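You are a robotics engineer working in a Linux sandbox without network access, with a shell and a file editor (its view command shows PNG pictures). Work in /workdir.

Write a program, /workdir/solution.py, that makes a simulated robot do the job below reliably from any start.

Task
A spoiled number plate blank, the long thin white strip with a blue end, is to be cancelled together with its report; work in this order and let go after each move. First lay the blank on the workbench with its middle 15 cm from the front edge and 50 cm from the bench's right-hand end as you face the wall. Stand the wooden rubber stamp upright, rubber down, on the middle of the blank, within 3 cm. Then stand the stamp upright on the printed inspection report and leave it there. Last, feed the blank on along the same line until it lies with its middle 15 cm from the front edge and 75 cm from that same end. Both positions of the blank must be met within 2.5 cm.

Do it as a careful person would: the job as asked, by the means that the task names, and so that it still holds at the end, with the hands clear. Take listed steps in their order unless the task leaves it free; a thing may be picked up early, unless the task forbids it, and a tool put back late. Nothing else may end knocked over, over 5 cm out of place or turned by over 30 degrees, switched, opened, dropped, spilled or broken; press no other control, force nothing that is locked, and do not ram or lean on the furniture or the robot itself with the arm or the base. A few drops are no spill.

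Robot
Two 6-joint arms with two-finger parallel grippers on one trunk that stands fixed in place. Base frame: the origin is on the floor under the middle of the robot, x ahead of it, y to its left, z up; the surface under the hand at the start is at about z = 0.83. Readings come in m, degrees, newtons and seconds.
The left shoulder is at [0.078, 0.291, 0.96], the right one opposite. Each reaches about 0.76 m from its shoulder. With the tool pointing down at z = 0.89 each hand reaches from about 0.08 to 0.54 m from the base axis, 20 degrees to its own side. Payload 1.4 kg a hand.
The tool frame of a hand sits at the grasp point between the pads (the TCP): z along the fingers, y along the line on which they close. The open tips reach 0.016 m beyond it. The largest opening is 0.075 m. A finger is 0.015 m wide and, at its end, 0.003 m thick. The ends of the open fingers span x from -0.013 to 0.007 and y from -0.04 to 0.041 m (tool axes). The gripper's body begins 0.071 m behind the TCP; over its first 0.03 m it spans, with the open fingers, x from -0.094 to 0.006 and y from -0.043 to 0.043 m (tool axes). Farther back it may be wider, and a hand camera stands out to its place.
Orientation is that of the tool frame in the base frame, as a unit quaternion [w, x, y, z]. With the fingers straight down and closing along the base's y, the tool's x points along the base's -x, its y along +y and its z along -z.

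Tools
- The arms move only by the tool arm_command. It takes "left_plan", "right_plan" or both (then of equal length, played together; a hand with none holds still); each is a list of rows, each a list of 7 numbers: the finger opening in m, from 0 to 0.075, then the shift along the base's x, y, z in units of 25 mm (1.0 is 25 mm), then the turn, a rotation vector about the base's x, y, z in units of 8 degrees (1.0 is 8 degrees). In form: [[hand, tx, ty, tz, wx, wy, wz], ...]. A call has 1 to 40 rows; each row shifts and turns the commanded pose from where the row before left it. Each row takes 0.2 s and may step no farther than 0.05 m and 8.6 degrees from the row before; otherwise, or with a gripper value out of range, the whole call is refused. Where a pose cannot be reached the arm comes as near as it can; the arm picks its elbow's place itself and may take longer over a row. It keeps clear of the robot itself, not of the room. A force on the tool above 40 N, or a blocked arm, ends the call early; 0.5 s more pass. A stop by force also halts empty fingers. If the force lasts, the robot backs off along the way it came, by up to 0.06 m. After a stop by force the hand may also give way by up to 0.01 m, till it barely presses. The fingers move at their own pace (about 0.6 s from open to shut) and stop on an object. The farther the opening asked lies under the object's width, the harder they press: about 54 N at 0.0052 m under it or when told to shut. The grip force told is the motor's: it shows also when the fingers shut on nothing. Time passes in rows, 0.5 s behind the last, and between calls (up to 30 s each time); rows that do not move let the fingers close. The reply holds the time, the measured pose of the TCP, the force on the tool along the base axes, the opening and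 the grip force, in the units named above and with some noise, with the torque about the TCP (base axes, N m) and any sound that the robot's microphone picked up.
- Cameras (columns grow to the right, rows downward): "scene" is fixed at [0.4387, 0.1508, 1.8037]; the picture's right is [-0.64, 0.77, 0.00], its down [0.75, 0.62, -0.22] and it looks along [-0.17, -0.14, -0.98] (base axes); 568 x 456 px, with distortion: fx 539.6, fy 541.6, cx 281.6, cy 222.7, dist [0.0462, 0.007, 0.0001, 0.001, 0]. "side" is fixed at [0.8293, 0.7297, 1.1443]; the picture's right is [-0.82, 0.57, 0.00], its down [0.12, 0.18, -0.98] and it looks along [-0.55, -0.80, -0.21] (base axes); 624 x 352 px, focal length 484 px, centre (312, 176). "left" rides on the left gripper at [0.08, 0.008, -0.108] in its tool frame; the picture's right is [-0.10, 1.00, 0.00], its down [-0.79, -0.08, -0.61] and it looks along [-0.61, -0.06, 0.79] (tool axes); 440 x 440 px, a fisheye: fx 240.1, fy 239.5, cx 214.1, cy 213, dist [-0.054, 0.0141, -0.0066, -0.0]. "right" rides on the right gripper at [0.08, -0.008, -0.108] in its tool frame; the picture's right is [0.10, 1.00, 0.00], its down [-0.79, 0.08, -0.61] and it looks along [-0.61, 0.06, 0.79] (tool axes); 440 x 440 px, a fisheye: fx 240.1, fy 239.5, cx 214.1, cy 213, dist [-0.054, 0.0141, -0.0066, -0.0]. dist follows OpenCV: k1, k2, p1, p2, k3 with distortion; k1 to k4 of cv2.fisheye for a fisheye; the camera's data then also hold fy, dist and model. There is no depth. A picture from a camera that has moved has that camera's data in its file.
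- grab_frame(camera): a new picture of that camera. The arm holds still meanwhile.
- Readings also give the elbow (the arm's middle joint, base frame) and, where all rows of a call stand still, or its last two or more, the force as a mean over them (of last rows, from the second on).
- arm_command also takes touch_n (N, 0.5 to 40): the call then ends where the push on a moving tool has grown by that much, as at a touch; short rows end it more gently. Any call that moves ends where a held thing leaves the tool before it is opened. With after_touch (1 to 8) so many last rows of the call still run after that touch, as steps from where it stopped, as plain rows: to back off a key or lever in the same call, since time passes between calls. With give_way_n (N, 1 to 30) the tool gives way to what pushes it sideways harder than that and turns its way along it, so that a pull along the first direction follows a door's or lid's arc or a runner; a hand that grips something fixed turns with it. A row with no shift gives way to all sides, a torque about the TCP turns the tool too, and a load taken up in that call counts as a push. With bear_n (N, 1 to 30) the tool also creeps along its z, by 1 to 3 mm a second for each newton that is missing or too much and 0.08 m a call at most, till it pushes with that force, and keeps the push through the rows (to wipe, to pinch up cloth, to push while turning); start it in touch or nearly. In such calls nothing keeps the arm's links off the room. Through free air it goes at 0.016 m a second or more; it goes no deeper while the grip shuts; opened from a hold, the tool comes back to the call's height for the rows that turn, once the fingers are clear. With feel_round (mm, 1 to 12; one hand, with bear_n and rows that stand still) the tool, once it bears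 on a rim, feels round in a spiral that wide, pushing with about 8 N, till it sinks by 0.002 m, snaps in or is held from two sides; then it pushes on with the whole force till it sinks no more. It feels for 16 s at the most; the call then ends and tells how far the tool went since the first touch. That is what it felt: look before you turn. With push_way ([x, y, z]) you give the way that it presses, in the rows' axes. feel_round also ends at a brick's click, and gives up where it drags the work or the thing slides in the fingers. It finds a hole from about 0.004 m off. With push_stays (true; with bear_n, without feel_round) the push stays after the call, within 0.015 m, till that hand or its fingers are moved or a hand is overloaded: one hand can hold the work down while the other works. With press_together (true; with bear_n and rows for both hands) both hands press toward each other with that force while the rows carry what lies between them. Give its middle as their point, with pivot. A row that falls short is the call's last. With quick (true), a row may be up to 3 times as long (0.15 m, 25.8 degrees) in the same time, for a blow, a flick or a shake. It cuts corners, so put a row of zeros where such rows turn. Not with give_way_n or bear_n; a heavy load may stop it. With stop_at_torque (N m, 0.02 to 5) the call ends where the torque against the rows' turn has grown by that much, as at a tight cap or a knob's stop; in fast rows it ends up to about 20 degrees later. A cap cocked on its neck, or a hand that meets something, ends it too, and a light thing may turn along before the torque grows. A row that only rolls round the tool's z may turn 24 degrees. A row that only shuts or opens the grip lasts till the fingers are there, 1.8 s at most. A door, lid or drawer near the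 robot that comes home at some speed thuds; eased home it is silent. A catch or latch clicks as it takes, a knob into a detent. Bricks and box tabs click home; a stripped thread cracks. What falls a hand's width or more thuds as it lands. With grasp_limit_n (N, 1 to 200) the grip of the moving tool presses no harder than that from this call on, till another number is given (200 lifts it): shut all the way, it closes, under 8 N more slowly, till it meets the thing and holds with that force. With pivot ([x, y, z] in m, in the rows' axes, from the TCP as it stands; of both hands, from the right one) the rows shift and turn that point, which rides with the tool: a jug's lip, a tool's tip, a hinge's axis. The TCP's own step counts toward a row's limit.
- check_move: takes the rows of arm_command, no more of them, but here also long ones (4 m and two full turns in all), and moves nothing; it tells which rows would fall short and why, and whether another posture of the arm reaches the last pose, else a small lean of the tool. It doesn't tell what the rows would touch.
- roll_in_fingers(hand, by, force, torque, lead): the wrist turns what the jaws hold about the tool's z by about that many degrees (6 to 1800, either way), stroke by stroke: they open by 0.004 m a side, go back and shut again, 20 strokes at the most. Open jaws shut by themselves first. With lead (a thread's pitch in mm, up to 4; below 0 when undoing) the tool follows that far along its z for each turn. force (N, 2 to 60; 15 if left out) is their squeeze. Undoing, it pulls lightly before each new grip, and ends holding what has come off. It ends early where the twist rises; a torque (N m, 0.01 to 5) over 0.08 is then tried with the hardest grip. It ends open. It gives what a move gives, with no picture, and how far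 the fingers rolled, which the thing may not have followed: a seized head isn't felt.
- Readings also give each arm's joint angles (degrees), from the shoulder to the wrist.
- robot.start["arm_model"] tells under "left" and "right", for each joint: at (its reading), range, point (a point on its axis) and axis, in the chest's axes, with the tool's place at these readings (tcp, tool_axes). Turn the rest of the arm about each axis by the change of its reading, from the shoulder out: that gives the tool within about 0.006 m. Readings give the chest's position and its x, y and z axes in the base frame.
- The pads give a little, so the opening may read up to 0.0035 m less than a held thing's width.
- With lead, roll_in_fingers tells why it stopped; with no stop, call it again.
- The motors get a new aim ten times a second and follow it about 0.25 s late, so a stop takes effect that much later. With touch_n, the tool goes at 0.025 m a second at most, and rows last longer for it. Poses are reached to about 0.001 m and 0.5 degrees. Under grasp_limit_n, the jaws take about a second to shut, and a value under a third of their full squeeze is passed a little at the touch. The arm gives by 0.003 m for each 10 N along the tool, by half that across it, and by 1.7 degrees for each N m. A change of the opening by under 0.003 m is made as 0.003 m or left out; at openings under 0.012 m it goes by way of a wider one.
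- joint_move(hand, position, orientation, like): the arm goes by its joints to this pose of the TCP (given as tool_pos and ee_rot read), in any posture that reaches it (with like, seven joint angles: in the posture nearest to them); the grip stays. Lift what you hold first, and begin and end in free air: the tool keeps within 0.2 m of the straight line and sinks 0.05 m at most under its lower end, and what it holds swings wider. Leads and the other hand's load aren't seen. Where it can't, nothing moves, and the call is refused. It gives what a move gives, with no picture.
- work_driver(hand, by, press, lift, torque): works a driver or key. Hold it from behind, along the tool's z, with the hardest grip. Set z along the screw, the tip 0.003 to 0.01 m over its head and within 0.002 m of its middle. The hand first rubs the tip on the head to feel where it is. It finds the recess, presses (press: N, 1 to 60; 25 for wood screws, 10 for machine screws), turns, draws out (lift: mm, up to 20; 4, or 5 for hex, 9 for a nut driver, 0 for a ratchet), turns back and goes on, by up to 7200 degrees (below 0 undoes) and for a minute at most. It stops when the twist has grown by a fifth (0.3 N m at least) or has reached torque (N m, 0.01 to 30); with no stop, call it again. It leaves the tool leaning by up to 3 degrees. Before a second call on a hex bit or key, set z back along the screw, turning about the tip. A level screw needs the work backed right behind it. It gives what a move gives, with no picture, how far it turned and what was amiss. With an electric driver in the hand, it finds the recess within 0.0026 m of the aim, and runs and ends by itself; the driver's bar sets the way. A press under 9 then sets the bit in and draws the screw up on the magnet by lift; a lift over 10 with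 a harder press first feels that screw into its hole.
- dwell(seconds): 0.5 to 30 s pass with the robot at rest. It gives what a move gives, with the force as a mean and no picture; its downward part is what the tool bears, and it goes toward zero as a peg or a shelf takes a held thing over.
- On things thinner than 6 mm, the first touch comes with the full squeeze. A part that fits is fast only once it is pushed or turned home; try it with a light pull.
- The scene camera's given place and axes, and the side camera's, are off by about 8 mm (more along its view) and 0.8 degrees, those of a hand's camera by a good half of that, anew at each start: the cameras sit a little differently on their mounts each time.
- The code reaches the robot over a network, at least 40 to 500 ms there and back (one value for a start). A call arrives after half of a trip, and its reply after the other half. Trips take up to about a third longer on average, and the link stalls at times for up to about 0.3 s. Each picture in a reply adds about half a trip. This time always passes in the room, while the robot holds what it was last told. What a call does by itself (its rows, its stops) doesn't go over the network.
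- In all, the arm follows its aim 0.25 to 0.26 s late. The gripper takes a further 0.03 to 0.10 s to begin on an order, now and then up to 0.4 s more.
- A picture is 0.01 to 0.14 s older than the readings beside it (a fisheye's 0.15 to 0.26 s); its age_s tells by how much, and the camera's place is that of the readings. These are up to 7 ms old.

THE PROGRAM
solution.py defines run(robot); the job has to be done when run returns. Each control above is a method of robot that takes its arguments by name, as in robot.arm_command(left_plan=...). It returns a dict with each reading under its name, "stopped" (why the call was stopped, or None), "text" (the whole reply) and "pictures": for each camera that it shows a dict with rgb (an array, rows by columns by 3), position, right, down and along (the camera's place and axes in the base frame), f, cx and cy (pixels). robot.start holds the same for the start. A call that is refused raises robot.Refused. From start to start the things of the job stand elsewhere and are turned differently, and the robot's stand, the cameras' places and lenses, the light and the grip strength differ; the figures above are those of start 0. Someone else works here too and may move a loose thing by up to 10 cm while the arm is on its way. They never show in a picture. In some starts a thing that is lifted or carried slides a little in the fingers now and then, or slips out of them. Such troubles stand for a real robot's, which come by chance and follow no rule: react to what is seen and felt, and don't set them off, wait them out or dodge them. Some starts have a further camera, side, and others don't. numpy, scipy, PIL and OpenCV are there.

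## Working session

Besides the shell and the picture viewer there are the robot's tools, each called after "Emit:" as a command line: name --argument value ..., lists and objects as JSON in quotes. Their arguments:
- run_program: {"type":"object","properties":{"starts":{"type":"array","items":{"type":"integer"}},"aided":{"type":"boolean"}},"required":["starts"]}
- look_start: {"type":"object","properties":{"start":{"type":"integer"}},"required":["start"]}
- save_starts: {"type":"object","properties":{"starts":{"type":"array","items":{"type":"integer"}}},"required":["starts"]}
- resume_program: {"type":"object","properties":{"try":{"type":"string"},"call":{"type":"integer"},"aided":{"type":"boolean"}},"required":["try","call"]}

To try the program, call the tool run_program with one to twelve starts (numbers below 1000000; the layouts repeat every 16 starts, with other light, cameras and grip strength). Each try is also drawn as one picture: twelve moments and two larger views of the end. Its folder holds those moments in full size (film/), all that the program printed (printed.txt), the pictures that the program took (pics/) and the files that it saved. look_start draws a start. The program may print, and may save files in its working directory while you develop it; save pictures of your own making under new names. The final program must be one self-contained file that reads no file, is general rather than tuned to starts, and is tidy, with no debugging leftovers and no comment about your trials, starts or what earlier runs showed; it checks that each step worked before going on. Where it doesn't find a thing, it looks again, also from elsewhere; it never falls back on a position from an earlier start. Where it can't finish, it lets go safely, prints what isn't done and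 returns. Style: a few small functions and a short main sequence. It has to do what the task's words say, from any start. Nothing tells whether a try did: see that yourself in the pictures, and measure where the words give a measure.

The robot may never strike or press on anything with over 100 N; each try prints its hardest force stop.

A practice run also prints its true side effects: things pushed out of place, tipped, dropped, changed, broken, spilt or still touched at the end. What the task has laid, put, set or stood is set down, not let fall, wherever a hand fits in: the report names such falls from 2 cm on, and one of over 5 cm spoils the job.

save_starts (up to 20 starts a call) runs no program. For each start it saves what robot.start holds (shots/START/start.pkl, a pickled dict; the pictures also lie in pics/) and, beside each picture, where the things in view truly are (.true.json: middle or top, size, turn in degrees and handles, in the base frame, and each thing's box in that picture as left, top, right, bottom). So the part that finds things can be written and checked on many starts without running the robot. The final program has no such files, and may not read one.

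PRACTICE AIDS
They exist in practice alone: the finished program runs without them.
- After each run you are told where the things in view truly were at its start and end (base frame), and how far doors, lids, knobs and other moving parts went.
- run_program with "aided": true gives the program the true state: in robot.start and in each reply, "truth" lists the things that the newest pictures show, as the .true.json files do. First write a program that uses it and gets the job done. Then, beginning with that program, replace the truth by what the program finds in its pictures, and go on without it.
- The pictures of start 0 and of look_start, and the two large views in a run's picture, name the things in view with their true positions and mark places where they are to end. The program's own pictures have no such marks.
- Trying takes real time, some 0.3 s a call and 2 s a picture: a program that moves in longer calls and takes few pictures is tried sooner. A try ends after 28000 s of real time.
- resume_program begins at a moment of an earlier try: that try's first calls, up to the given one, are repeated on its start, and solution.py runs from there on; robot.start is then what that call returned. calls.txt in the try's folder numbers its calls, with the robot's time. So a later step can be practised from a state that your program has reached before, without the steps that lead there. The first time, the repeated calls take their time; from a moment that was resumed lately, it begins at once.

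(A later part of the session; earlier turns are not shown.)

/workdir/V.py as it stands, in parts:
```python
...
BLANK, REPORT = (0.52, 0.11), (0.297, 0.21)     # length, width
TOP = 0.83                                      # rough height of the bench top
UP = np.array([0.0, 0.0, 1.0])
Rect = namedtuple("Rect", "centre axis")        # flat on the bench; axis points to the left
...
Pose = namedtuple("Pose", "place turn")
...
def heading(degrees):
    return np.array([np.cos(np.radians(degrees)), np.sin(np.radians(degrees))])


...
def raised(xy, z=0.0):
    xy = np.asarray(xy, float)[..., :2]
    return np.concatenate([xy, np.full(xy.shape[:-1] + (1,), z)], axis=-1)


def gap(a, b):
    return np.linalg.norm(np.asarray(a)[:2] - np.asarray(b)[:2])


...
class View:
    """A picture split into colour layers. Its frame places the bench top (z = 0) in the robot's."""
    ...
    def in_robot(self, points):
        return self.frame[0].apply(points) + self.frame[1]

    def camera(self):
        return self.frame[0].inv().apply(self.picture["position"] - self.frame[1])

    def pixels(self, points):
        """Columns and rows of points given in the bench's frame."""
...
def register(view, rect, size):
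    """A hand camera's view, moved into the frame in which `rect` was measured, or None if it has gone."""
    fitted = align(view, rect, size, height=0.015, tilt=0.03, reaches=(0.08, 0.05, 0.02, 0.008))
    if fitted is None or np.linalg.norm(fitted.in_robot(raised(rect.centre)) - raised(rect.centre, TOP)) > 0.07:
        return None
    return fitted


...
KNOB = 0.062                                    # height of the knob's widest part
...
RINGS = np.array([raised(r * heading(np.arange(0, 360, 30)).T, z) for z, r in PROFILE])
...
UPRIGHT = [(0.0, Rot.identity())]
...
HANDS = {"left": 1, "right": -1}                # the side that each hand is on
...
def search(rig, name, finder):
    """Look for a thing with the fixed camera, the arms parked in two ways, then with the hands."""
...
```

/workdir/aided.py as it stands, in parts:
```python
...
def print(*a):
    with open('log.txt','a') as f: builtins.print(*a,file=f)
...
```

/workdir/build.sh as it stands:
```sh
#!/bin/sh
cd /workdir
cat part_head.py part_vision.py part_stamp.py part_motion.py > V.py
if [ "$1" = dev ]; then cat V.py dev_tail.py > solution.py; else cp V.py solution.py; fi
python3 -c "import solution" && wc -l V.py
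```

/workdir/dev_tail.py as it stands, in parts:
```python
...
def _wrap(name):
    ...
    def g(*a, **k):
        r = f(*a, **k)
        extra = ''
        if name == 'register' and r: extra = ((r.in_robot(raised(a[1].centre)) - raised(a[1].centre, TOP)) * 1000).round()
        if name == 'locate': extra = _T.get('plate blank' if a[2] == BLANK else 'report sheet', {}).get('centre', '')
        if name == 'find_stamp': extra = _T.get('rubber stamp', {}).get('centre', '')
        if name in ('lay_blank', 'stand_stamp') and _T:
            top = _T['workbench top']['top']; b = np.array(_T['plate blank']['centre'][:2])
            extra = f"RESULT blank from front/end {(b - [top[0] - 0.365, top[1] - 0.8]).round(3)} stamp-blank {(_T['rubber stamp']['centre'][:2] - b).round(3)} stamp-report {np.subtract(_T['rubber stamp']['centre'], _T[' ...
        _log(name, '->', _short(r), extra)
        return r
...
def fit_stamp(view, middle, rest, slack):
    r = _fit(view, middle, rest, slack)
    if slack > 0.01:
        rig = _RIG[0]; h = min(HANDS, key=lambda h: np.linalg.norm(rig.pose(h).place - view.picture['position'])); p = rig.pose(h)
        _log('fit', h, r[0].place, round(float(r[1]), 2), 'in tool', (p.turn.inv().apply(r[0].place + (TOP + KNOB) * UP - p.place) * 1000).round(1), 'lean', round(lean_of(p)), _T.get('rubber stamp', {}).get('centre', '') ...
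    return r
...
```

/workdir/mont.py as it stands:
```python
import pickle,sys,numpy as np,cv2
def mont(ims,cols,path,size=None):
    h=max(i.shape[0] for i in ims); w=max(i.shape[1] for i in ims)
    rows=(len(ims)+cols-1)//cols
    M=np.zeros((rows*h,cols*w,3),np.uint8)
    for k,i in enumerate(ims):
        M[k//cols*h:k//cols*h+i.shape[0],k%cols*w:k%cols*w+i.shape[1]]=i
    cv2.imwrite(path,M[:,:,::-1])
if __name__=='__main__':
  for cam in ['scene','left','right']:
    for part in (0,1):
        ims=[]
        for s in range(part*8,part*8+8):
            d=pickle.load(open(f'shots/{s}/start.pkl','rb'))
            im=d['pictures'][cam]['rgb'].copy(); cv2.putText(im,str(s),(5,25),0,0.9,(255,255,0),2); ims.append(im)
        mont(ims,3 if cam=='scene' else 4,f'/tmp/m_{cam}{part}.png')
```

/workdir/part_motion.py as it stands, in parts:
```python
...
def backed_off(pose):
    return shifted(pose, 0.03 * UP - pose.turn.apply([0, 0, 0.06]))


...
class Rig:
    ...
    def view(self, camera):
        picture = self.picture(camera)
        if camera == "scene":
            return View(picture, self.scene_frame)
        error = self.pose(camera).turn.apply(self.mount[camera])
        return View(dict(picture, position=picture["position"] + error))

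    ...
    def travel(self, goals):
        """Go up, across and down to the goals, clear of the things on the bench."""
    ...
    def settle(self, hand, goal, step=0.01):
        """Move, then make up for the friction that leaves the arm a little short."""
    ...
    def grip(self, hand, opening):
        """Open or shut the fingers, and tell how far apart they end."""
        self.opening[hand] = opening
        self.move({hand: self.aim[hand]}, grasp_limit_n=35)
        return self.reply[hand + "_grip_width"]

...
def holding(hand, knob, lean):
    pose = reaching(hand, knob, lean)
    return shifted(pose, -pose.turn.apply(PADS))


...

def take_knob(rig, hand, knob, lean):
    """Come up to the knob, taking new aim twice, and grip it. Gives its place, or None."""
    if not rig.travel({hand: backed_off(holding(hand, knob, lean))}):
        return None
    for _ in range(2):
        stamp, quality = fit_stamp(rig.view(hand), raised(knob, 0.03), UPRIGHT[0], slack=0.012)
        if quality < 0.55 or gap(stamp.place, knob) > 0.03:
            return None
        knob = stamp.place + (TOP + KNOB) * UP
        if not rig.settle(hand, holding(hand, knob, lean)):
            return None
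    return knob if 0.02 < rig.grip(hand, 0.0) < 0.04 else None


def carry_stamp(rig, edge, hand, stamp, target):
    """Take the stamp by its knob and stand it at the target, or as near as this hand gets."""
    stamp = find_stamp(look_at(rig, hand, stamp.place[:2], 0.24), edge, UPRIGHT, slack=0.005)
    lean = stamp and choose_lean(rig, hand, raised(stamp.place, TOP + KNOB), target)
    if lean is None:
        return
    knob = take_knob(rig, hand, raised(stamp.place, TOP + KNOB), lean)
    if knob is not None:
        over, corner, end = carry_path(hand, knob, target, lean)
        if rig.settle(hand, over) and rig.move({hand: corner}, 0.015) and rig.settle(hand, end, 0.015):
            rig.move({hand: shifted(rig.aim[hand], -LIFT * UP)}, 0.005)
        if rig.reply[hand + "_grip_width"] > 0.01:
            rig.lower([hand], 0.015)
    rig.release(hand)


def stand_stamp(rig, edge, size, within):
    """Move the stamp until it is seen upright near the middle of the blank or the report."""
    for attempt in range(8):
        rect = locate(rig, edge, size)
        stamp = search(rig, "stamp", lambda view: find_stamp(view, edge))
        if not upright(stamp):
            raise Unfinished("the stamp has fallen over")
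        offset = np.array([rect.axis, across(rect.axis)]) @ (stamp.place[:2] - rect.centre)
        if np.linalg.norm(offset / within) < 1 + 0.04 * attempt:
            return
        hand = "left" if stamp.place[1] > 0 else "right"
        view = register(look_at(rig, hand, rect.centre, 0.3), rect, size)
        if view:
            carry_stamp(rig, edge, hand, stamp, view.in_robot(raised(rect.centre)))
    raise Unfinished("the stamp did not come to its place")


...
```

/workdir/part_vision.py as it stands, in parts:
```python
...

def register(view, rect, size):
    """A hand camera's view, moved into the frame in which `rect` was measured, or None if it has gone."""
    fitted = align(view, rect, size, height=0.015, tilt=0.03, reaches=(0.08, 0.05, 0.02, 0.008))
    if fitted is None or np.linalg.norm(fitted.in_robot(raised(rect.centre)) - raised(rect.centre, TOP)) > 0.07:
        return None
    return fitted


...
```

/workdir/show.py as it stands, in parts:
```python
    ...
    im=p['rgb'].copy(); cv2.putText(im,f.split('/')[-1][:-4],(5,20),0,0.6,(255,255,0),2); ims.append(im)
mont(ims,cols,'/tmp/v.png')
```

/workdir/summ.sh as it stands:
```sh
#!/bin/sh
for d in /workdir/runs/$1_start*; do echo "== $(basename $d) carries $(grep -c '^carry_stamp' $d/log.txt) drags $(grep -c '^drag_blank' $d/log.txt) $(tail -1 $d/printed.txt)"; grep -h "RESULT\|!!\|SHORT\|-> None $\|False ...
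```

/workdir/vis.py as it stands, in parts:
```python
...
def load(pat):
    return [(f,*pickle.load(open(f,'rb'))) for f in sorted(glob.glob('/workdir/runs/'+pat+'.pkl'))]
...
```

Emit:
run_program --starts '[21,4,11,26,23,24]' --aided true

```text
start 21: the program ran to its end; ended at 266 s after 181 calls; force stops 0; side effects: none; picture: runs/012_start21/film.png
truly, at the start (base frame, m): plate blank middle [0.494, -0.041, 0.831], turned -90.0 degrees; workbench top top [0.705, 0.1, 0.83], turned -90.0 degrees; rubber stamp middle [0.507, 0.326, 0.869], turned -90.0 degrees; report sheet middle [0.73, -0.12, 0.83], its own corners [[0.622, -0.267, 0.83], [0.832, -0.27, 0.831], [0.838, 0.026, 0.831], [0.628, 0.03, 0.83]], 100% lying open; workbench drawer lock middle [0.382, 0.172, 0.69], turned to 90.0 degrees (shut 0.0, open 90.0); pen middle [0.645, 0.15, 0.834], turned -85.0 degrees; workbench right drawer middle [0.56, -0.125, 0.654], slid to 0.0 (shut 0.0, open 0.44)
truly, at the end (base frame, m): plate blank middle [0.493, 0.049, 0.831], turned -90.0 degrees; workbench top top [0.705, 0.1, 0.83], turned -90.0 degrees; rubber stamp middle [0.715, -0.133, 0.869], turned -140.0 degrees; report sheet middle [0.73, -0.12, 0.83], its own corners [[0.622, -0.266, 0.83], [0.832, -0.27, 0.831], [0.838, 0.027, 0.831], [0.628, 0.031, 0.83]], 100% lying open; knee pad middle [0.17, 0.775, 0.855]; spanner middle [0.102, 0.603, 0.644], turned -2.0 degrees; socket middle [0.67, -0.57, 0.849], turned -90.0 degrees
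truly, parts that move: workbench drawer lock turns from 0 (shut) to 90 (open) degrees: 90 at the start, 90 to 90 on the way, 90 at the end; workbench right drawer slides from 0 (shut) to 440 (open) mm: 0 at the start, 0 to 0 on the way, 0 at the end; computer power key slides from 0 (shut) to 4 (open) mm: -0 at the start, -0 to -0 on the way, -0 at the end; sanitiser pump slides from 0 (shut) to 13 (open) mm: -0 at the start, -0 to -0 on the way, -0 at the end; remote power key slides from 0 (shut) to 4 (open) mm: -0 at the start, -0 to -0 on the way, -0 at the end; workbench right door turns from 0 (shut) to 105 (open) degrees: 0 at the start, 0 to 0 on the way, 0 at the end
Done.

start 4: the program ran to its end; ended at 247 s after 185 calls; force stops 0; side effects: none; picture: runs/012_start4/film.png
truly, at the start (base frame, m): plate blank middle [0.405, -0.027, 0.831], turned -90.0 degrees; workbench top top [0.655, 0.1, 0.83], turned -90.0 degrees; rubber stamp middle [0.533, 0.205, 0.869], turned -90.0 degrees; report sheet middle [0.68, -0.12, 0.83], its own corners [[0.572, -0.267, 0.83], [0.782, -0.27, 0.831], [0.788, 0.026, 0.831], [0.578, 0.03, 0.83]], 100% lying open; workbench drawer lock middle [0.332, 0.172, 0.69], turned to 90.0 degrees (shut 0.0, open 90.0); pen middle [0.595, 0.15, 0.834], turned -85.0 degrees; workbench right drawer middle [0.51, -0.125, 0.654], slid to 0.0 (shut 0.0, open 0.44); car key middle [0.646, -0.333, 0.837], turned -10.0 degrees
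truly, at the end (base frame, m): plate blank middle [0.445, 0.051, 0.831], turned -89.0 degrees; workbench top top [0.655, 0.1, 0.83], turned -90.0 degrees; rubber stamp middle [0.672, -0.123, 0.869], turned -127.0 degrees; report sheet middle [0.68, -0.12, 0.83], its own corners [[0.573, -0.267, 0.83], [0.783, -0.27, 0.831], [0.788, 0.027, 0.831], [0.578, 0.03, 0.83]], 100% lying open; computer power key middle [0.642, -0.445, 0.989], slid to -0.0 (shut 0.0, open 0.004); socket middle [0.62, -0.57, 0.849], turned -90.0 degrees; tread gauge middle [0.614, 0.61, 0.836], turned -60.0 degrees; socket middle [0.62, -0.63, 0.849], turned -70.0 degrees
truly, parts that move: workbench drawer lock turns from 0 (shut) to 90 (open) degrees: 90 at the start, 90 to 90 on the way, 90 at the end; workbench right drawer slides from 0 (shut) to 440 (open) mm: 0 at the start, 0 to 0 on the way, 0 at the end; computer power key slides from 0 (shut) to 4 (open) mm: -0 at the start, -0 to -0 on the way, -0 at the end; workbench left drawer slides from 0 (shut) to 440 (open) mm: 0 at the start, 0 to 0 on the way, 0 at the end; sanitiser pump slides from 0 (shut) to 13 (open) mm: -0 at the start, -0 to -0 on the way, -0 at the end; remote power key slides from 0 (shut) to 4 (open) mm: -0 at the start, -0 to -0 on the way, -0 at the end
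Done.

start 11: the program ran to its end; ended at 188 s after 146 calls; force stops 0; side effects: none; picture: runs/012_start11/film.png
truly, at the start (base frame, m): plate blank middle [0.369, -0.077, 0.831], turned -90.0 degrees; workbench top top [0.655, 0.1, 0.83], turned -90.0 degrees; rubber stamp middle [0.638, 0.259, 0.869], turned -90.0 degrees; report sheet middle [0.68, -0.12, 0.83], its own corners [[0.572, -0.267, 0.83], [0.782, -0.27, 0.831], [0.788, 0.026, 0.831], [0.578, 0.03, 0.83]], 100% lying open; workbench drawer lock middle [0.332, 0.172, 0.69], turned to 90.0 degrees (shut 0.0, open 90.0); pen middle [0.595, 0.15, 0.834], turned -85.0 degrees; workbench right drawer middle [0.51, -0.125, 0.654], slid to 0.0 (shut 0.0, open 0.44); diagnostic adapter middle [0.69, 0.17, 0.855], turned -82.0 degrees; car key middle [0.646, -0.333, 0.837], turned -10.0 degrees
truly, at the end (base frame, m): plate blank middle [0.44, 0.059, 0.831], turned -90.0 degrees; workbench top top [0.655, 0.1, 0.83], turned -90.0 degrees; rubber stamp middle [0.698, -0.116, 0.869], turned -136.0 degrees; report sheet middle [0.68, -0.12, 0.83], its own corners [[0.572, -0.267, 0.83], [0.782, -0.271, 0.831], [0.788, 0.026, 0.831], [0.578, 0.03, 0.83]], 100% lying open; computer power key middle [0.642, -0.445, 0.989], slid to -0.0 (shut 0.0, open 0.004); socket middle [0.62, -0.57, 0.849], turned -90.0 degrees; tread gauge middle [0.614, 0.61, 0.836], turned -60.0 degrees; socket middle [0.62, -0.63, 0.849], turned -70.0 degrees; car key middle [0.646, -0.333, 0.837], turned -10.0 degrees; socket middle [0.68, -0.57, 0.849], turned -50.0 degrees
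truly, parts that move: workbench drawer lock turns from 0 (shut) to 90 (open) degrees: 90 at the start, 90 to 90 on the way, 90 at the end; workbench right drawer slides from 0 (shut) to 440 (open) mm: 0 at the start, 0 to 0 on the way, 0 at the end; computer power key slides from 0 (shut) to 4 (open) mm: -0 at the start, -0 to -0 on the way, -0 at the end; workbench left drawer slides from 0 (shut) to 440 (open) mm: 0 at the start, 0 to 0 on the way, 0 at the end; sanitiser pump slides from 0 (shut) to 13 (open) mm: -0 at the start, -0 to -0 on the way, -0 at the end; remote power key slides from 0 (shut) to 4 (open) mm: -0 at the start, -0 to -0 on the way, -0 at the end
Done.

start 26: the program ran to its end; ended at 216 s after 183 calls; force stops 0; side effects: none; picture: runs/012_start26/film.png
truly, at the start (base frame, m): plate blank middle [0.345, -0.084, 0.831], turned -90.0 degrees; workbench top top [0.655, 0.15, 0.83], turned -90.0 degrees; rubber stamp middle [0.527, 0.192, 0.869], turned -90.0 degrees; report sheet middle [0.68, -0.07, 0.83], its own corners [[0.572, -0.217, 0.83], [0.782, -0.22, 0.831], [0.788, 0.076, 0.831], [0.578, 0.08, 0.83]], 100% lying open; workbench drawer lock middle [0.332, 0.222, 0.69], turned to 90.0 degrees (shut 0.0, open 90.0); pen middle [0.595, 0.2, 0.834], turned -85.0 degrees; car key middle [0.646, -0.283, 0.837], turned -10.0 degrees; diagnostic adapter middle [0.69, 0.22, 0.855], turned -82.0 degrees; workbench right drawer middle [0.51, -0.075, 0.654], slid to 0.0 (shut 0.0, open 0.44); computer power key middle [0.642, -0.395, 0.989], slid to -0.0 (shut 0.0, open 0.004)
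truly, at the end (base frame, m): plate blank middle [0.443, 0.103, 0.831], turned -90.0 degrees; workbench top top [0.655, 0.15, 0.83], turned -90.0 degrees; rubber stamp middle [0.683, -0.058, 0.869], turned -126.0 degrees; report sheet middle [0.68, -0.07, 0.83], its own corners [[0.572, -0.217, 0.83], [0.782, -0.22, 0.831], [0.788, 0.076, 0.831], [0.578, 0.08, 0.83]], 100% lying open; computer power key middle [0.642, -0.395, 0.989], slid to -0.0 (shut 0.0, open 0.004); socket middle [0.62, -0.52, 0.849], turned -90.0 degrees; socket middle [0.62, -0.58, 0.849], turned -70.0 degrees; tread gauge middle [0.614, 0.66, 0.836], turned -60.0 degrees; socket middle [0.68, -0.52, 0.849], turned -50.0 degrees
truly, parts that move: workbench drawer lock turns from 0 (shut) to 90 (open) degrees: 90 at the start, 90 to 90 on the way, 90 at the end; workbench right drawer slides from 0 (shut) to 440 (open) mm: 0 at the start, 0 to 0 on the way, 0 at the end; computer power key slides from 0 (shut) to 4 (open) mm: -0 at the start, -0 to -0 on the way, -0 at the end; workbench left drawer slides from 0 (shut) to 440 (open) mm: 0 at the start, 0 to 0 on the way, 0 at the end; sanitiser pump slides from 0 (shut) to 13 (open) mm: -0 at the start, -0 to -0 on the way, -0 at the end; remote power key slides from 0 (shut) to 4 (open) mm: -0 at the start, -0 to -0 on the way, -0 at the end
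Done.

start 23: the program ran to its end; ended at 162 s after 130 calls; force stops 0; side effects: none; picture: runs/012_start23/film.png
truly, at the start (base frame, m): plate blank middle [0.41, -0.076, 0.831], turned -90.0 degrees; workbench top top [0.705, 0.1, 0.83], turned -90.0 degrees; rubber stamp middle [0.497, 0.236, 0.869], turned -90.0 degrees; report sheet middle [0.73, -0.12, 0.83], its own corners [[0.622, -0.267, 0.83], [0.832, -0.27, 0.831], [0.838, 0.026, 0.831], [0.628, 0.03, 0.83]], 100% lying open; workbench drawer lock middle [0.382, 0.172, 0.69], turned to 90.0 degrees (shut 0.0, open 90.0); pen middle [0.645, 0.15, 0.834], turned -85.0 degrees
truly, at the end (base frame, m): plate blank middle [0.495, 0.051, 0.831], turned -90.0 degrees; workbench top top [0.705, 0.1, 0.83], turned -90.0 degrees; rubber stamp middle [0.699, -0.138, 0.869], turned -128.0 degrees; report sheet middle [0.729, -0.121, 0.83], its own corners [[0.622, -0.268, 0.83], [0.832, -0.271, 0.831], [0.837, 0.026, 0.831], [0.627, 0.029, 0.83]], 100% lying open; computer power key middle [0.692, -0.445, 0.989], slid to -0.0 (shut 0.0, open 0.004)
truly, parts that move: workbench drawer lock turns from 0 (shut) to 90 (open) degrees: 90 at the start, 90 to 90 on the way, 90 at the end; computer power key slides from 0 (shut) to 4 (open) mm: -0 at the start, -0 to -0 on the way, -0 at the end; workbench right drawer slides from 0 (shut) to 440 (open) mm: 0 at the start, 0 to 0 on the way, 0 at the end; workbench left drawer slides from 0 (shut) to 440 (open) mm: 0 at the start, 0 to 0 on the way, 0 at the end; workbench right door turns from 0 (shut) to 105 (open) degrees: 0 at the start, 0 to 0 on the way, 0 at the end; remote power key slides from 0 (shut) to 4 (open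) mm: -0 at the start, -0 to -0 on the way, -0 at the end; sanitiser pump slides from 0 (shut) to 13 (open) mm: -0 at the start, -0 to -0 on the way, -0 at the end
Done.

start 24: the program ran to its end; ended at 225 s after 186 calls; force stops 0; side effects: none; picture: runs/012_start24/film.png
truly, at the start (base frame, m): plate blank middle [0.445, 0.06, 0.831], turned -90.0 degrees; workbench top top [0.705, 0.1, 0.83], turned -90.0 degrees; rubber stamp middle [0.538, 0.372, 0.869], turned -90.0 degrees; report sheet middle [0.73, -0.12, 0.83], its own corners [[0.622, -0.267, 0.83], [0.832, -0.27, 0.831], [0.838, 0.027, 0.831], [0.628, 0.03, 0.83]], 100% lying open; workbench drawer lock middle [0.382, 0.172, 0.69], turned to 90.0 degrees (shut 0.0, open 90.0); pen middle [0.645, 0.15, 0.834], turned -85.0 degrees
truly, at the end (base frame, m): plate blank middle [0.49, 0.053, 0.831], turned -90.0 degrees; workbench top top [0.705, 0.1, 0.83], turned -90.0 degrees; rubber stamp middle [0.693, -0.119, 0.869], turned -145.0 degrees; report sheet middle [0.73, -0.12, 0.83], its own corners [[0.622, -0.266, 0.83], [0.832, -0.27, 0.831], [0.838, 0.026, 0.831], [0.628, 0.031, 0.83]], 100% lying open; valve cap middle [0.0, 0.585, 0.842], turned -90.0 degrees; knee pad middle [0.17, 0.775, 0.855]; computer power key middle [0.692, -0.445, 0.989], slid to -0.0 (shut 0.0, open 0.004); spanner middle [0.102, 0.603, 0.644], turned -2.0 degrees
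truly, parts that move: workbench drawer lock turns from 0 (shut) to 90 (open) degrees: 90 at the start, 90 to 90 on the way, 90 at the end; computer power key slides from 0 (shut) to 4 (open) mm: -0 at the start, -0 to -0 on the way, -0 at the end; workbench right drawer slides from 0 (shut) to 440 (open) mm: 0 at the start, 0 to 0 on the way, 0 at the end; workbench left drawer slides from 0 (shut) to 440 (open) mm: 0 at the start, 0 to 0 on the way, 0 at the end; remote power key slides from 0 (shut) to 4 (open) mm: -0 at the start, -0 to -0 on the way, -0 at the end; workbench right door turns from 0 (shut) to 105 (open) degrees: 0 at the start, 0 to 0 on the way, 0 at the end; sanitiser pump slides from 0 (shut) to 13 (open) mm: -0 at the start, -0 to -0 on the way, -0 at the end
Done.
```

```bash
cd /workdir && for d in runs/012_start*; do echo "== $d"; grep -h "^fit\|RESULT\|!!\|SHORT\|left the\|^take_knob -> None\|^mount" $d/log.txt | sed 's/ -> None RESULT//; s/stamp-blank/s-b/; s/stamp-report/s-r/' | grep -v "^lay_blank" | cut -c1-150; done
```

```text
== runs/012_start11
mount_error -> [0.     0.     0.0005] 
mount_error -> [ 0.0055  0.0015 -0.012 ] 
fit left [0.6422 0.2599 0.0046] 0.85 in tool [25.9  0.1 69.4] lean 51 [0.638, 0.259, 0.869]
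fit left [0.6387 0.2587 0.0042] 0.8 in tool [-2.3 -1.9 -4.7] lean 51 [0.638, 0.259, 0.869]
fit left [0.6438 0.2584 0.0033] 0.73 in tool [-10.2   0.1  -1.8] lean 51 [0.639, 0.261, 0.869]
stand_stamp blank from front/end [0.154 0.51 ] s-b [ 0.012 -0.009] s-r [-0.224 -0.079]
fit right [ 0.4631 -0.1898  0.0181] 0.86 in tool [11.5  8.  60.5] lean 56 [0.456, -0.199, 0.87]
fit right [ 0.455  -0.1915  0.0164] 0.84 in tool [  3.5   0.5 -10.5] lean 56 [0.456, -0.199, 0.87]
fit right [ 0.4567 -0.1916  0.0171] 0.79 in tool [-8.9  0.1 -4.1] lean 55 [0.456, -0.199, 0.871]
stand_stamp blank from front/end [0.154 0.51 ] s-b [0.254 0.074] s-r [0.018 0.004]
stand_stamp blank from front/end [0.15  0.759] s-b [ 0.258 -0.175] s-r [0.018 0.004]
== runs/012_start21
mount_error -> [-0.0005  0.0005 -0.0015] 
mount_error -> [ 0.0065 -0.002  -0.004 ] 
fit left [0.5106 0.3215 0.0032] 0.79 in tool [18.8  4.8 74. ] lean 56 [0.507, 0.326, 0.869]
fit left [0.5097 0.3281 0.0011] 0.62 in tool [-0.9  6.6 -3.7] lean 56 [0.507, 0.326, 0.869]
fit left [0.5135 0.3252 0.001 ] 0.59 in tool [-6.6 -3.2 -1. ] lean 57 [0.507, 0.324, 0.869]
fit right [ 0.4954 -0.2087 -0.0005] 0.87 in tool [ 7.3  4.6 81.4] lean 34 [0.483, -0.216, 0.87]
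fit right [ 0.4856 -0.2104  0.0046] 0.86 in tool [  0.5   1.  -14. ] lean 36 [0.483, -0.216, 0.87]
fit right [ 0.4877 -0.2092  0.0043] 0.83 in tool [-6.1  0.5 -2.8] lean 35 [0.482, -0.215, 0.87]
stand_stamp blank from front/end [0.155 0.506] s-b [ 0.01  -0.003] s-r [-0.225 -0.077]
fit right [ 0.5097 -0.1901  0.0102] 0.85 in tool [16.1  4.4 65.7] lean 56 [0.505, -0.197, 0.87]
fit right [ 0.5029 -0.1934  0.01  ] 0.74 in tool [  0.8  -1.9 -11.3] lean 56 [0.505, -0.197, 0.87]
fit right [ 0.5138 -0.1898  0.0072] 0.75 in tool [-10.9   0.5   6.9] lean 55 [0.504, -0.195, 0.87]
stand_stamp blank from front/end [0.155 0.506] s-b [0.22  0.061] s-r [-0.015 -0.013]
stand_stamp blank from front/end [0.153 0.749] s-b [ 0.222 -0.182] s-r [-0.015 -0.013]
== runs/012_start23
mount_error -> [ 0.007   0.002  -0.0085] 
mount_error -> [0.     0.     0.0015] 
fit left [0.5039 0.2326 0.0077] 0.82 in tool [18.  -2.  73.4] lean 57 [0.497, 0.236, 0.869]
fit left [0.4961 0.2325 0.0074] 0.69 in tool [ -0.1  -1.6 -10.6] lean 56 [0.497, 0.236, 0.869]
fit left [0.5025 0.2296 0.0078] 0.62 in tool [-11.4  -1.3   2.8] lean 55 [0.496, 0.235, 0.871]
stand_stamp blank from front/end [0.156 0.509] s-b [ 0.013 -0.001] s-r [-0.221 -0.072]
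fit right [ 0.5118 -0.1923 -0.0089] 0.85 in tool [28.   1.9 83.2] lean 56 [0.509, -0.192, 0.87]
fit right [ 0.5245 -0.1855 -0.0112] 0.71 in tool [-13.2   3.4   9.8] lean 55 [0.509, -0.192, 0.87]
fit right [ 0.5237 -0.1852 -0.0112] 0.64 in tool [-3.3  2.5 -4.1] lean 56 [0.509, -0.193, 0.87]
stand_stamp blank from front/end [0.156 0.509] s-b [0.203 0.053] s-r [-0.03  -0.017]
stand_stamp blank from front/end [0.155 0.751] s-b [ 0.204 -0.189] s-r [-0.03  -0.017]
== runs/012_start24
mount_error -> [ 0.008   0.0005 -0.0065] 
mount_error -> [-0.0025  0.     -0.0025] 
fit left [0.5444 0.3811 0.0085] 0.8 in tool [21.1  2.3 69.2] lean 57 [0.538, 0.372, 0.869]
fit left [0.5395 0.3773 0.0072] 0.65 in tool [ 0.9 -2.9 -8.3] lean 56 [0.538, 0.372, 0.869]
fit left [0.545  0.3803 0.0067] 0.53 in tool [-11.    1.9   1. ] lean 55 [0.537, 0.377, 0.869]
fit right [ 0.5174 -0.1754 -0.007 ] 0.83 in tool [ 7.9 -0.7 88. ] lean 34 [0.513, -0.182, 0.87]
fit right [ 0.5155 -0.1809 -0.0035] 0.83 in tool [-2.3 -4.8 -7.7] lean 35 [0.513, -0.182, 0.87]
fit right [ 0.5143 -0.1807 -0.0025] 0.83 in tool [-2.2  1.1 -2.2] lean 34 [0.511, -0.181, 0.87]
stand_stamp blank from front/end [0.154 0.506] s-b [-0.007  0.01 ] s-r [-0.243 -0.064]
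fit right [ 0.4901 -0.1764 -0.0038] 0.83 in tool [29.4  0.4 80.5] lean 56 [0.487, -0.184, 0.87]
fit right [ 0.5021 -0.1769 -0.0073] 0.75 in tool [-7.7 -3.8  7.5] lean 55 [0.487, -0.184, 0.87]
fit right [ 0.495  -0.1774 -0.0047] 0.76 in tool [ -3.5   0.6 -10.3] lean 55 [0.486, -0.18, 0.871]
stand_stamp blank from front/end [0.154 0.506] s-b [0.199 0.075] s-r [-0.037  0.001]
stand_stamp blank from front/end [0.15  0.753] s-b [ 0.203 -0.172] s-r [-0.037  0.001]
== runs/012_start26
mount_error -> [ 0.002  -0.0025  0.0025] 
mount_error -> [0.0045 0.0035 0.0055] 
fit left [0.538  0.1834 0.0085] 0.84 in tool [12.6 -8.4 69.3] lean 44 [0.527, 0.192, 0.869]
fit left [0.5277 0.1829 0.0084] 0.8 in tool [  2.7  -3.8 -10.8] lean 44 [0.527, 0.192, 0.869]
fit left [0.5291 0.1814 0.0123] 0.74 in tool [-8.2 -1.2 -3.4] lean 43 [0.527, 0.19, 0.872]
fit right [ 0.4624 -0.1575 -0.0016] 0.88 in tool [12.2  0.1 84.5] lean 35 [0.455, -0.161, 0.87]
fit right [ 0.4583 -0.1595  0.0004] 0.89 in tool [-0.5 -0.4 -7.3] lean 35 [0.455, -0.161, 0.87]
fit right [ 0.4583 -0.159   0.0013] 0.88 in tool [-5.1  0.1 -7.2] lean 35 [0.455, -0.161, 0.87]
stand_stamp blank from front/end [0.145 0.498] s-b [0.005 0.003] s-r [-0.24  -0.079]
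fit right [ 0.4465 -0.1452  0.0032] 0.87 in tool [20.  -3.  75.9] lean 56 [0.44, -0.149, 0.87]
fit right [ 0.4428 -0.147   0.0027] 0.74 in tool [-0.3 -0.3 -6.8] lean 56 [0.44, -0.149, 0.87]
fit right [ 0.4518 -0.1436  0.0002] 0.7 in tool [-8.7 -0.8  3.8] lean 55 [0.44, -0.148, 0.87]
stand_stamp blank from front/end [0.145 0.498] s-b [0.248 0.094] s-r [0.003 0.012]
stand_stamp blank from front/end [0.153 0.753] s-b [ 0.24  -0.161] s-r [0.003 0.012]
== runs/012_start4
mount_error -> [-0.001  -0.001  -0.0095] 
mount_error -> [ 0.0125  0.0025 -0.0075] 
fit left [0.5413 0.1972 0.0214] 0.8 in tool [20.2 -0.3 49.2] lean 57 [0.533, 0.205, 0.869]
fit left [0.5319 0.2003 0.0209] 0.72 in tool [  0.9   0.1 -12. ] lean 56 [0.533, 0.205, 0.869]
fit left [0.5359 0.1996 0.0214] 0.67 in tool [-10.5  -0.2  -0.6] lean 55 [0.533, 0.205, 0.869]
fit right [ 0.4608 -0.2158 -0.0103] 0.84 in tool [10.8  0.2 93.6] lean 34 [0.459, -0.214, 0.87]
fit right [ 0.4625 -0.215  -0.0064] 0.85 in tool [-6.3  0.8 -5.1] lean 35 [0.459, -0.214, 0.87]
fit right [ 0.4638 -0.2131 -0.0079] 0.83 in tool [-6.6  0.8 -3.4] lean 35 [0.459, -0.214, 0.87]
stand_stamp blank from front/end [0.153 0.504] s-b [-0.002  0.001] s-r [-0.239 -0.075]
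fit right [ 0.4454 -0.1969 -0.0111] 0.84 in tool [22.7 -0.6 90.4] lean 51 [0.441, -0.195, 0.87]
fit right [ 0.4488 -0.1945 -0.0081] 0.75 in tool [-9.4  1.1 -3.3] lean 51 [0.441, -0.195, 0.87]
fit right [ 0.4618 -0.1903 -0.0136] 0.73 in tool [-10.7   0.2  10. ] lean 51 [0.441, -0.194, 0.87]
stand_stamp blank from front/end [0.153 0.504] s-b [0.229 0.073] s-r [-0.008 -0.003]
stand_stamp blank from front/end [0.155 0.751] s-b [ 0.227 -0.174] s-r [-0.008 -0.003]
```

```bash
cd /workdir && cat > /tmp/place.py <<'EOF'
import re,sys,glob,numpy as np
np.set_printoptions(suppress=True,precision=0,linewidth=200)
vec=lambda s:[np.array([float(x) for x in m.replace(',',' ').split()]) for m in re.findall(r'\[([^\[\]]*)\]',s)]
for d in sorted(sum([glob.glob(f'runs/{r}_start*') for r in sys.argv[1:]],[])):
    L=open(d+'/log.txt').read().splitlines(); loc=reg=None
    for i,l in enumerate(L):
        if l.startswith('locate'): loc=vec(l)
        if l.startswith('register') and 'View' in l: reg=vec(l)[0]
        if l.startswith('choose_lean'): lean=l.split()[2]
        if l.startswith('carry_stamp'):
            nxt=next(x for x in L[i:] if x.startswith('find_stamp')); s=vec(nxt)
            held=[x for x in L[max(0,i-14):i] if ' w 0.03' in x or ' w 0.029' in x]
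            if not held or len(s)<3 or len(loc)<2: continue
            a=vec(held[-1]); tcp=a[0]+a[1]/1000
            print(d[5:],held[-1].split()[0],'lean',lean,'target',loc[1][:2]*100,'scene err',(loc[0]-loc[1][:2])*1000,'reg',reg,'tcp-stamp',(tcp[:2]-s[2][:2])*1000,'tcp-aimed',(tcp[:2]-loc[0])*1000-reg[:2],'MISS',(s[2][:2]-loc[1][:2])*1000,'stamp-rect scene err',(s[0][:2]-loc[0]-s[2][:2]+loc[1][:2])*1000)
EOF
python3 /tmp/place.py 009 012 | grep " l "
```

```text
009_start16 l lean 44 target [ 44. -20.] scene err [ 3. 11.] reg [-20.   1. -17.] tcp-stamp [-6. 17.] tcp-aimed [ 5. -7.] MISS [ -7. -12.] stamp-rect scene err [0. 0.]
012_start11 l lean 51 target [ 44. -19.] scene err [28. -4.] reg [-25.  -9.  12.] tcp-stamp [-5. -6.] tcp-aimed [ 4. -2.] MISS [12. -9.] stamp-rect scene err [-0.  1.]
012_start21 l lean 56 target [ 50. -19.] scene err [ 3. -6.] reg [-20. -15.  13.] tcp-stamp [-2. -2.] tcp-aimed [ 3. -4.] MISS [-12. -22.] stamp-rect scene err [2. 0.]
012_start23 l lean 56 target [ 50. -19.] scene err [-9. -3.] reg [ 12. -14.  19.] tcp-stamp [ -8. -10.] tcp-aimed [2. 6.] MISS [13. -1.] stamp-rect scene err [1. 1.]
012_start24 l lean 56 target [ 49. -19.] scene err [-16.   1.] reg [ 30. -23.  19.] tcp-stamp [ -2. -15.] tcp-aimed [ 4. 19.] MISS [19. 12.] stamp-rect scene err [2. 1.]
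012_start26 l lean 44 target [ 44. -15.] scene err [2. 8.] reg [  3. -29.  25.] tcp-stamp [-12. -15.] tcp-aimed [ 3. -3.] MISS [20. -9.] stamp-rect scene err [ 1. -0.]
012_start4 l lean 56 target [ 44. -20.] scene err [ 1. -3.] reg [  1. -43.  47.] tcp-stamp [-14. -22.] tcp-aimed [1. 6.] MISS [ 16. -18.] stamp-rect scene err [1. 3.]
```

```bash
cd /workdir && cat > /tmp/place2.py <<'EOF'
import re,sys,glob,numpy as np,pickle
sys.path.insert(0,'/workdir')
from V import *
np.set_printoptions(suppress=True,precision=0,linewidth=200)
vec=lambda s:[np.array([float(x) for x in m.replace(',',' ').split()]) for m in re.findall(r'\[([^\[\]]*)\]',s)]
E=[]
for d in sorted(sum([glob.glob(f'runs/{r}_start*') for r in sys.argv[1:]],[])):
    L=open(d+'/log.txt').read().splitlines(); loc=reg=None; mounts=[vec(l)[0] for l in L if l.startswith('mount_error')]
    for i,l in enumerate(L):
        if l.startswith('locate'): loc=vec(l); ang=float(re.search(r'\],([-\d.]+)\)',l).group(1))
        if l.startswith('register') and 'View' in l: reg=vec(l)[0]; pn=L[i-1].split()[1:]
        if l.startswith('carry_stamp'):
            nxt=next(x for x in L[i:] if x.startswith('find_stamp')); s=vec(nxt)
            held=[x for x in L[max(0,i-14):i] if ' w 0.03' in x or ' w 0.029' in x]
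            if not held or pn[1]!='left': continue
            a=vec(held[-1]); tcp=a[0]+a[1]/1000
            pic=pickle.load(open(f'{d}/p{int(pn[0]):02d}_left.pkl','rb'))[0]
            A=np.array([pic['right'],pic['down'],pic['along']]).T@np.array([[-0.10,1,0],[-0.79,-0.08,-0.61],[-0.61,-0.06,0.79]])
            if mounts: pic=dict(pic,position=pic['position']+A@mounts[0])
            rect=Rect(loc[0],heading(ang)); v=register(View(pic),rect,BLANK)
            if v is None: continue
            need=(tcp[:2]-s[0][:2])*1000-(np.array([3,-3]) if mounts else 0)
            offA=(v.in_robot(raised(rect.centre))-raised(rect.centre,TOP))*1000
            offB=(pic['position']-v.camera()-TOP*UP)*1000
            E.append([need,need-offA[:2],need-offB[:2],need-(offA+offB)[:2]/2,need-offA[:2]/2])
            print(d[5:],'need',need,'A',offA,'B',offB,'tilt',v.frame[0].as_rotvec(degrees=True)*10,'cam',pic['position']*100)
E=np.array(E); print('rms none/A/B/AB/halfA',np.sqrt((E**2).sum(2).mean(0)),'mean',E.mean(0))
EOF
python3 /tmp/place2.py 009 010 012
```

```text
009_start16 need [-8.  6.] A [-20.   1. -17.] B [-9. -8. -2.] tilt [ 3. 42. 24.] cam [ 25.   8. 113.]
010_start18 need [-14.  -8.] A [-16. -12.  17.] B [-12.   6.   3.] tilt [-18. -23. -34.] cam [ 24.   5. 113.]
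010_start19 need [-5. 21.] A [-12.  20.  -4.] B [-4. 21. -0.] tilt [-3. 15.  1.] cam [ 25.   8. 113.]
010_start20 need [-19. -27.] A [-13. -35.  48.] B [-31.  -3.   5.] tilt [-61. -45.  -9.] cam [ 26.   6. 113.]
010_start21 need [-6.  3.] A [-19. -17.  11.] B [-9.  9. -4.] tilt [-51.  23.   2.] cam [ 27.   7. 113.]
010_start22 need [22. 23.] A [  5.  27. -19.] B [18. 23. -6.] tilt [-1. 33. 11.] cam [ 25.   8. 113.]
010_start25 need [ -2. -12.] A [ -3. -15.  13.] B [ 1.  8. -2.] tilt [-34.  -4. -17.] cam [ 26.   8. 113.]
012_start11 need [-36.   0.] A [-25.  -9.  12.] B [-28.   4.  -2.] tilt [-11. -25. -20.] cam [ 26.   8. 113.]
012_start21 need [-9.  6.] A [-20. -15.  13.] B [-9. 10. -3.] tilt [-51.  23.   2.] cam [ 28.   7. 113.]
012_start23 need [-3. -5.] A [ 11. -14.  19.] B [ 1. -1. -1.] tilt [-31. -12.   9.] cam [ 26.   8. 113.]
012_start24 need [  9. -13.] A [ 30. -23.  19.] B [ 13. -14.  -4.] tilt [ -5. -49. -16.] cam [ 25.   8. 113.]
012_start26 need [-18. -19.] A [  3. -30.  25.] B [-19. -15.  -0.] tilt [-37. -33.  13.] cam [ 26.   8. 113.]
012_start4 need [-18. -19.] A [  1. -42.  48.] B [-12.  -5.   2.] tilt [-66. -40. -14.] cam [ 25.   7. 114.]
rms none/A/B/AB/halfA [22. 18. 12. 10. 14.] mean [[-8. -3.]
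 [-2.  9.]
 [-1. -6.]
 [-1.  2.]
 [-5.  3.]]
```

```bash
cd /workdir && cat > /tmp/cu.py <<'EOF'
import re,sys,glob,numpy as np,pickle,cv2
sys.path.insert(0,'/workdir')
from V import *
from mont import mont
vec=lambda s:[np.array([float(x) for x in m.replace(',',' ').split()]) for m in re.findall(r'\[([^\[\]]*)\]',s)]
def grasps(runs):
  for d in sorted(sum([glob.glob(f'runs/{r}_start*') for r in runs],[])):
    L=open(d+'/log.txt').read().splitlines(); mounts=dict(zip(HANDS,[vec(l)[0] for l in L if l.startswith('mount_error')])); g=[]
    for i,l in enumerate(L):
        if l.startswith('choose_lean'): g=[]
        if l.startswith('fit'):
            n,h=L[i-1].split()[1:]; pic=pickle.load(open(f'{d}/p{int(n):02d}_{h}.pkl','rb'))[0]; s=HANDS[h]
            A=Rot.from_matrix(np.array([pic['right'],pic['down'],pic['along']]).T@np.array([[-0.0972*s,0.9953,0],[-0.787,-0.0768*s,-0.6124],[-0.6095,-0.0595*s,0.7906]]))
            pose=Pose(pic['position']-A.apply([0.0791,0.0078*s,-0.1083]),A)
            g.append((dict(pic,position=pic['position']+A.apply(mounts[h])),pose,vec(l)[0]))
        if l.startswith('take_knob') and len(g)>=2: yield d[5:],h,g
if __name__=='__main__':
  ims=[]
  for d,h,g in list(grasps(['012']))[4:14]:
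    for pic,pose,place in g[1:]:
        v=View(pic); im=pic['rgb'][40:280,130:310].copy(); t=np.uint8(np.dstack([v.tan]*3)[40:280,130:310]*255)
        for P in RINGS:
            for u,w in v.pixels(place+P): cv2.circle(t,(int(u-130),int(w-40)),1,(0,255,0),-1)
        cv2.putText(im,d[9:]+h[0],(3,14),0,0.5,(255,255,0),1); ims+=[im,t]
  mont(ims,8,'/tmp/v.png')
EOF
python3 /tmp/cu.py
```

```text
(no output)
```

View /tmp/v.png

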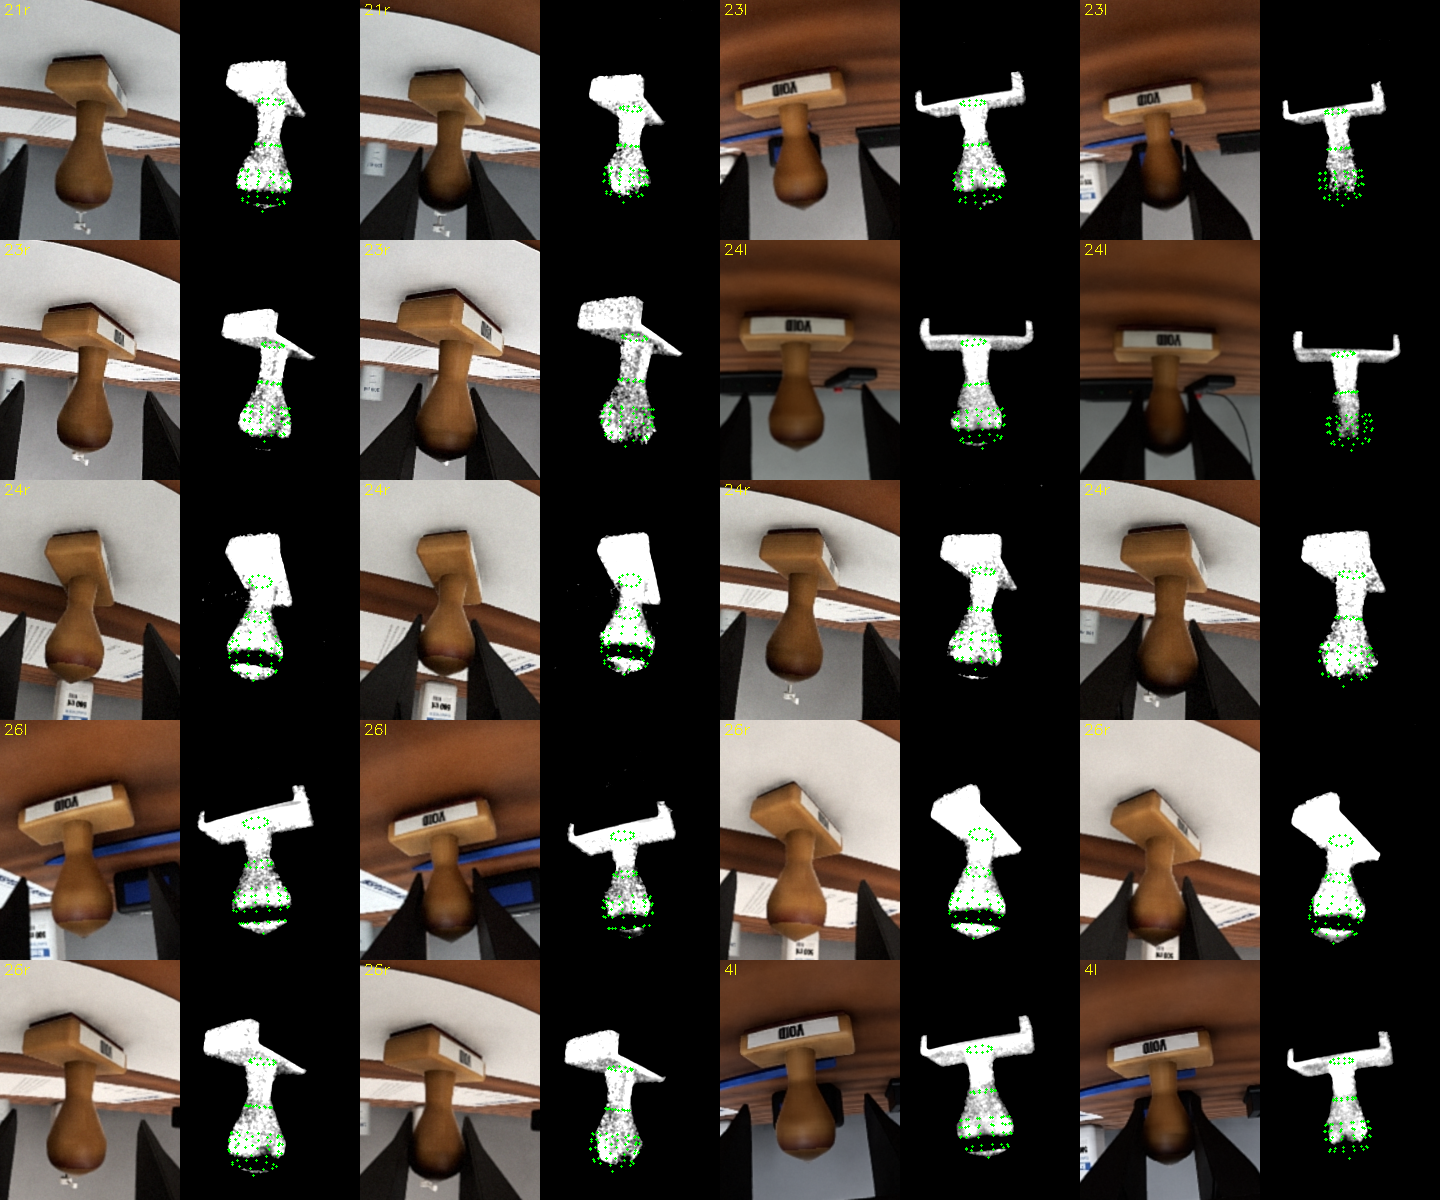

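```bash
cd /workdir && python3 - <<'EOF'
def sub(path, old, new):
    s=open(path).read(); assert s.count(old)==1,(path,old[:60],s.count(old)); open(path,'w').write(s.replace(old,new))
m='part_motion.py'
s=open(m).read(); i=s.index('def take_knob'); j=s.index('def carry_stamp')
open(m,'w').write(s[:i]+'''def take_knob(rig, hand, knob, lean):
    """Come up to the knob, take new aim and grip it. Gives its place, or None."""
    if not rig.travel({hand: backed_off(holding(hand, knob, lean))}):
        return None
    stamp, quality = fit_stamp(rig.view(hand), raised(knob, 0.03), UPRIGHT[0], slack=0.012)
    if quality < 0.55 or gap(stamp.place, knob) > 0.04:
        return None
    knob = stamp.place + (TOP + KNOB) * UP
    held = rig.settle(hand, holding(hand, knob, lean)) and 0.02 < rig.grip(hand, 0.0) < 0.04
    return knob if held else None


'''+s[j:])
sub(m,'''            carry_stamp(rig, edge, hand, stamp, view.in_robot(raised(rect.centre)))''','''            carry_stamp(rig, edge, hand, stamp, rect.centre + reading_error(view, rect.centre)[:2])''')
v='part_vision.py'
sub(v,'''def register(view, rect, size):''','''def reading_error(view, xy):
    """By how much an arm's readings are off near a place on the bench, as a registered view shows."""
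    halfway = (view.camera() + raised(xy)) / 2      # here a tilt of the hand matters least
    return view.in_robot(halfway) - halfway - TOP * UP


def register(view, rect, size):''')
sub(v,'''    if fitted is None or np.linalg.norm(fitted.in_robot(raised(rect.centre)) - raised(rect.centre, TOP)) > 0.07:
        return None
    return fitted''','''    return fitted if fitted and np.linalg.norm(reading_error(fitted, rect.centre)) < 0.065 else None''')
d='dev_tail.py'
sub(d,"extra = ((r.in_robot(raised(a[1].centre)) - raised(a[1].centre, TOP)) * 1000).round()","extra = f'{(reading_error(r, a[1].centre) * 1000).round()} tilt {r.frame[0].as_rotvec(degrees=True).round(1)}'")
EOF
./build.sh dev; cat > summ.sh <<'EOF'
#!/bin/sh
for d in /workdir/runs/$1_start*; do echo "== $(basename $d) carries $(grep -c '^carry_stamp' $d/log.txt) drags $(grep -c '^drag_blank' $d/log.txt) $(tail -1 $d/printed.txt)"; grep -h "^stand_stamp.*RESULT\|!!\|SHORT\|-> None $\|False\|left the\|force" $d/log.txt | grep -v "^carry_stamp\|^drag_blank\|^lay_blank\|^stand_stamp -> None $" | sed 's/ -> None RESULT blank from front.end//; s/stamp-blank/s-b/; s/stamp-report/s-r/' | awk '/^stand_stamp/{n++; if(n==2)next} {print}' | cut -c1-170; done
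EOF
```

```text
751 V.py
```

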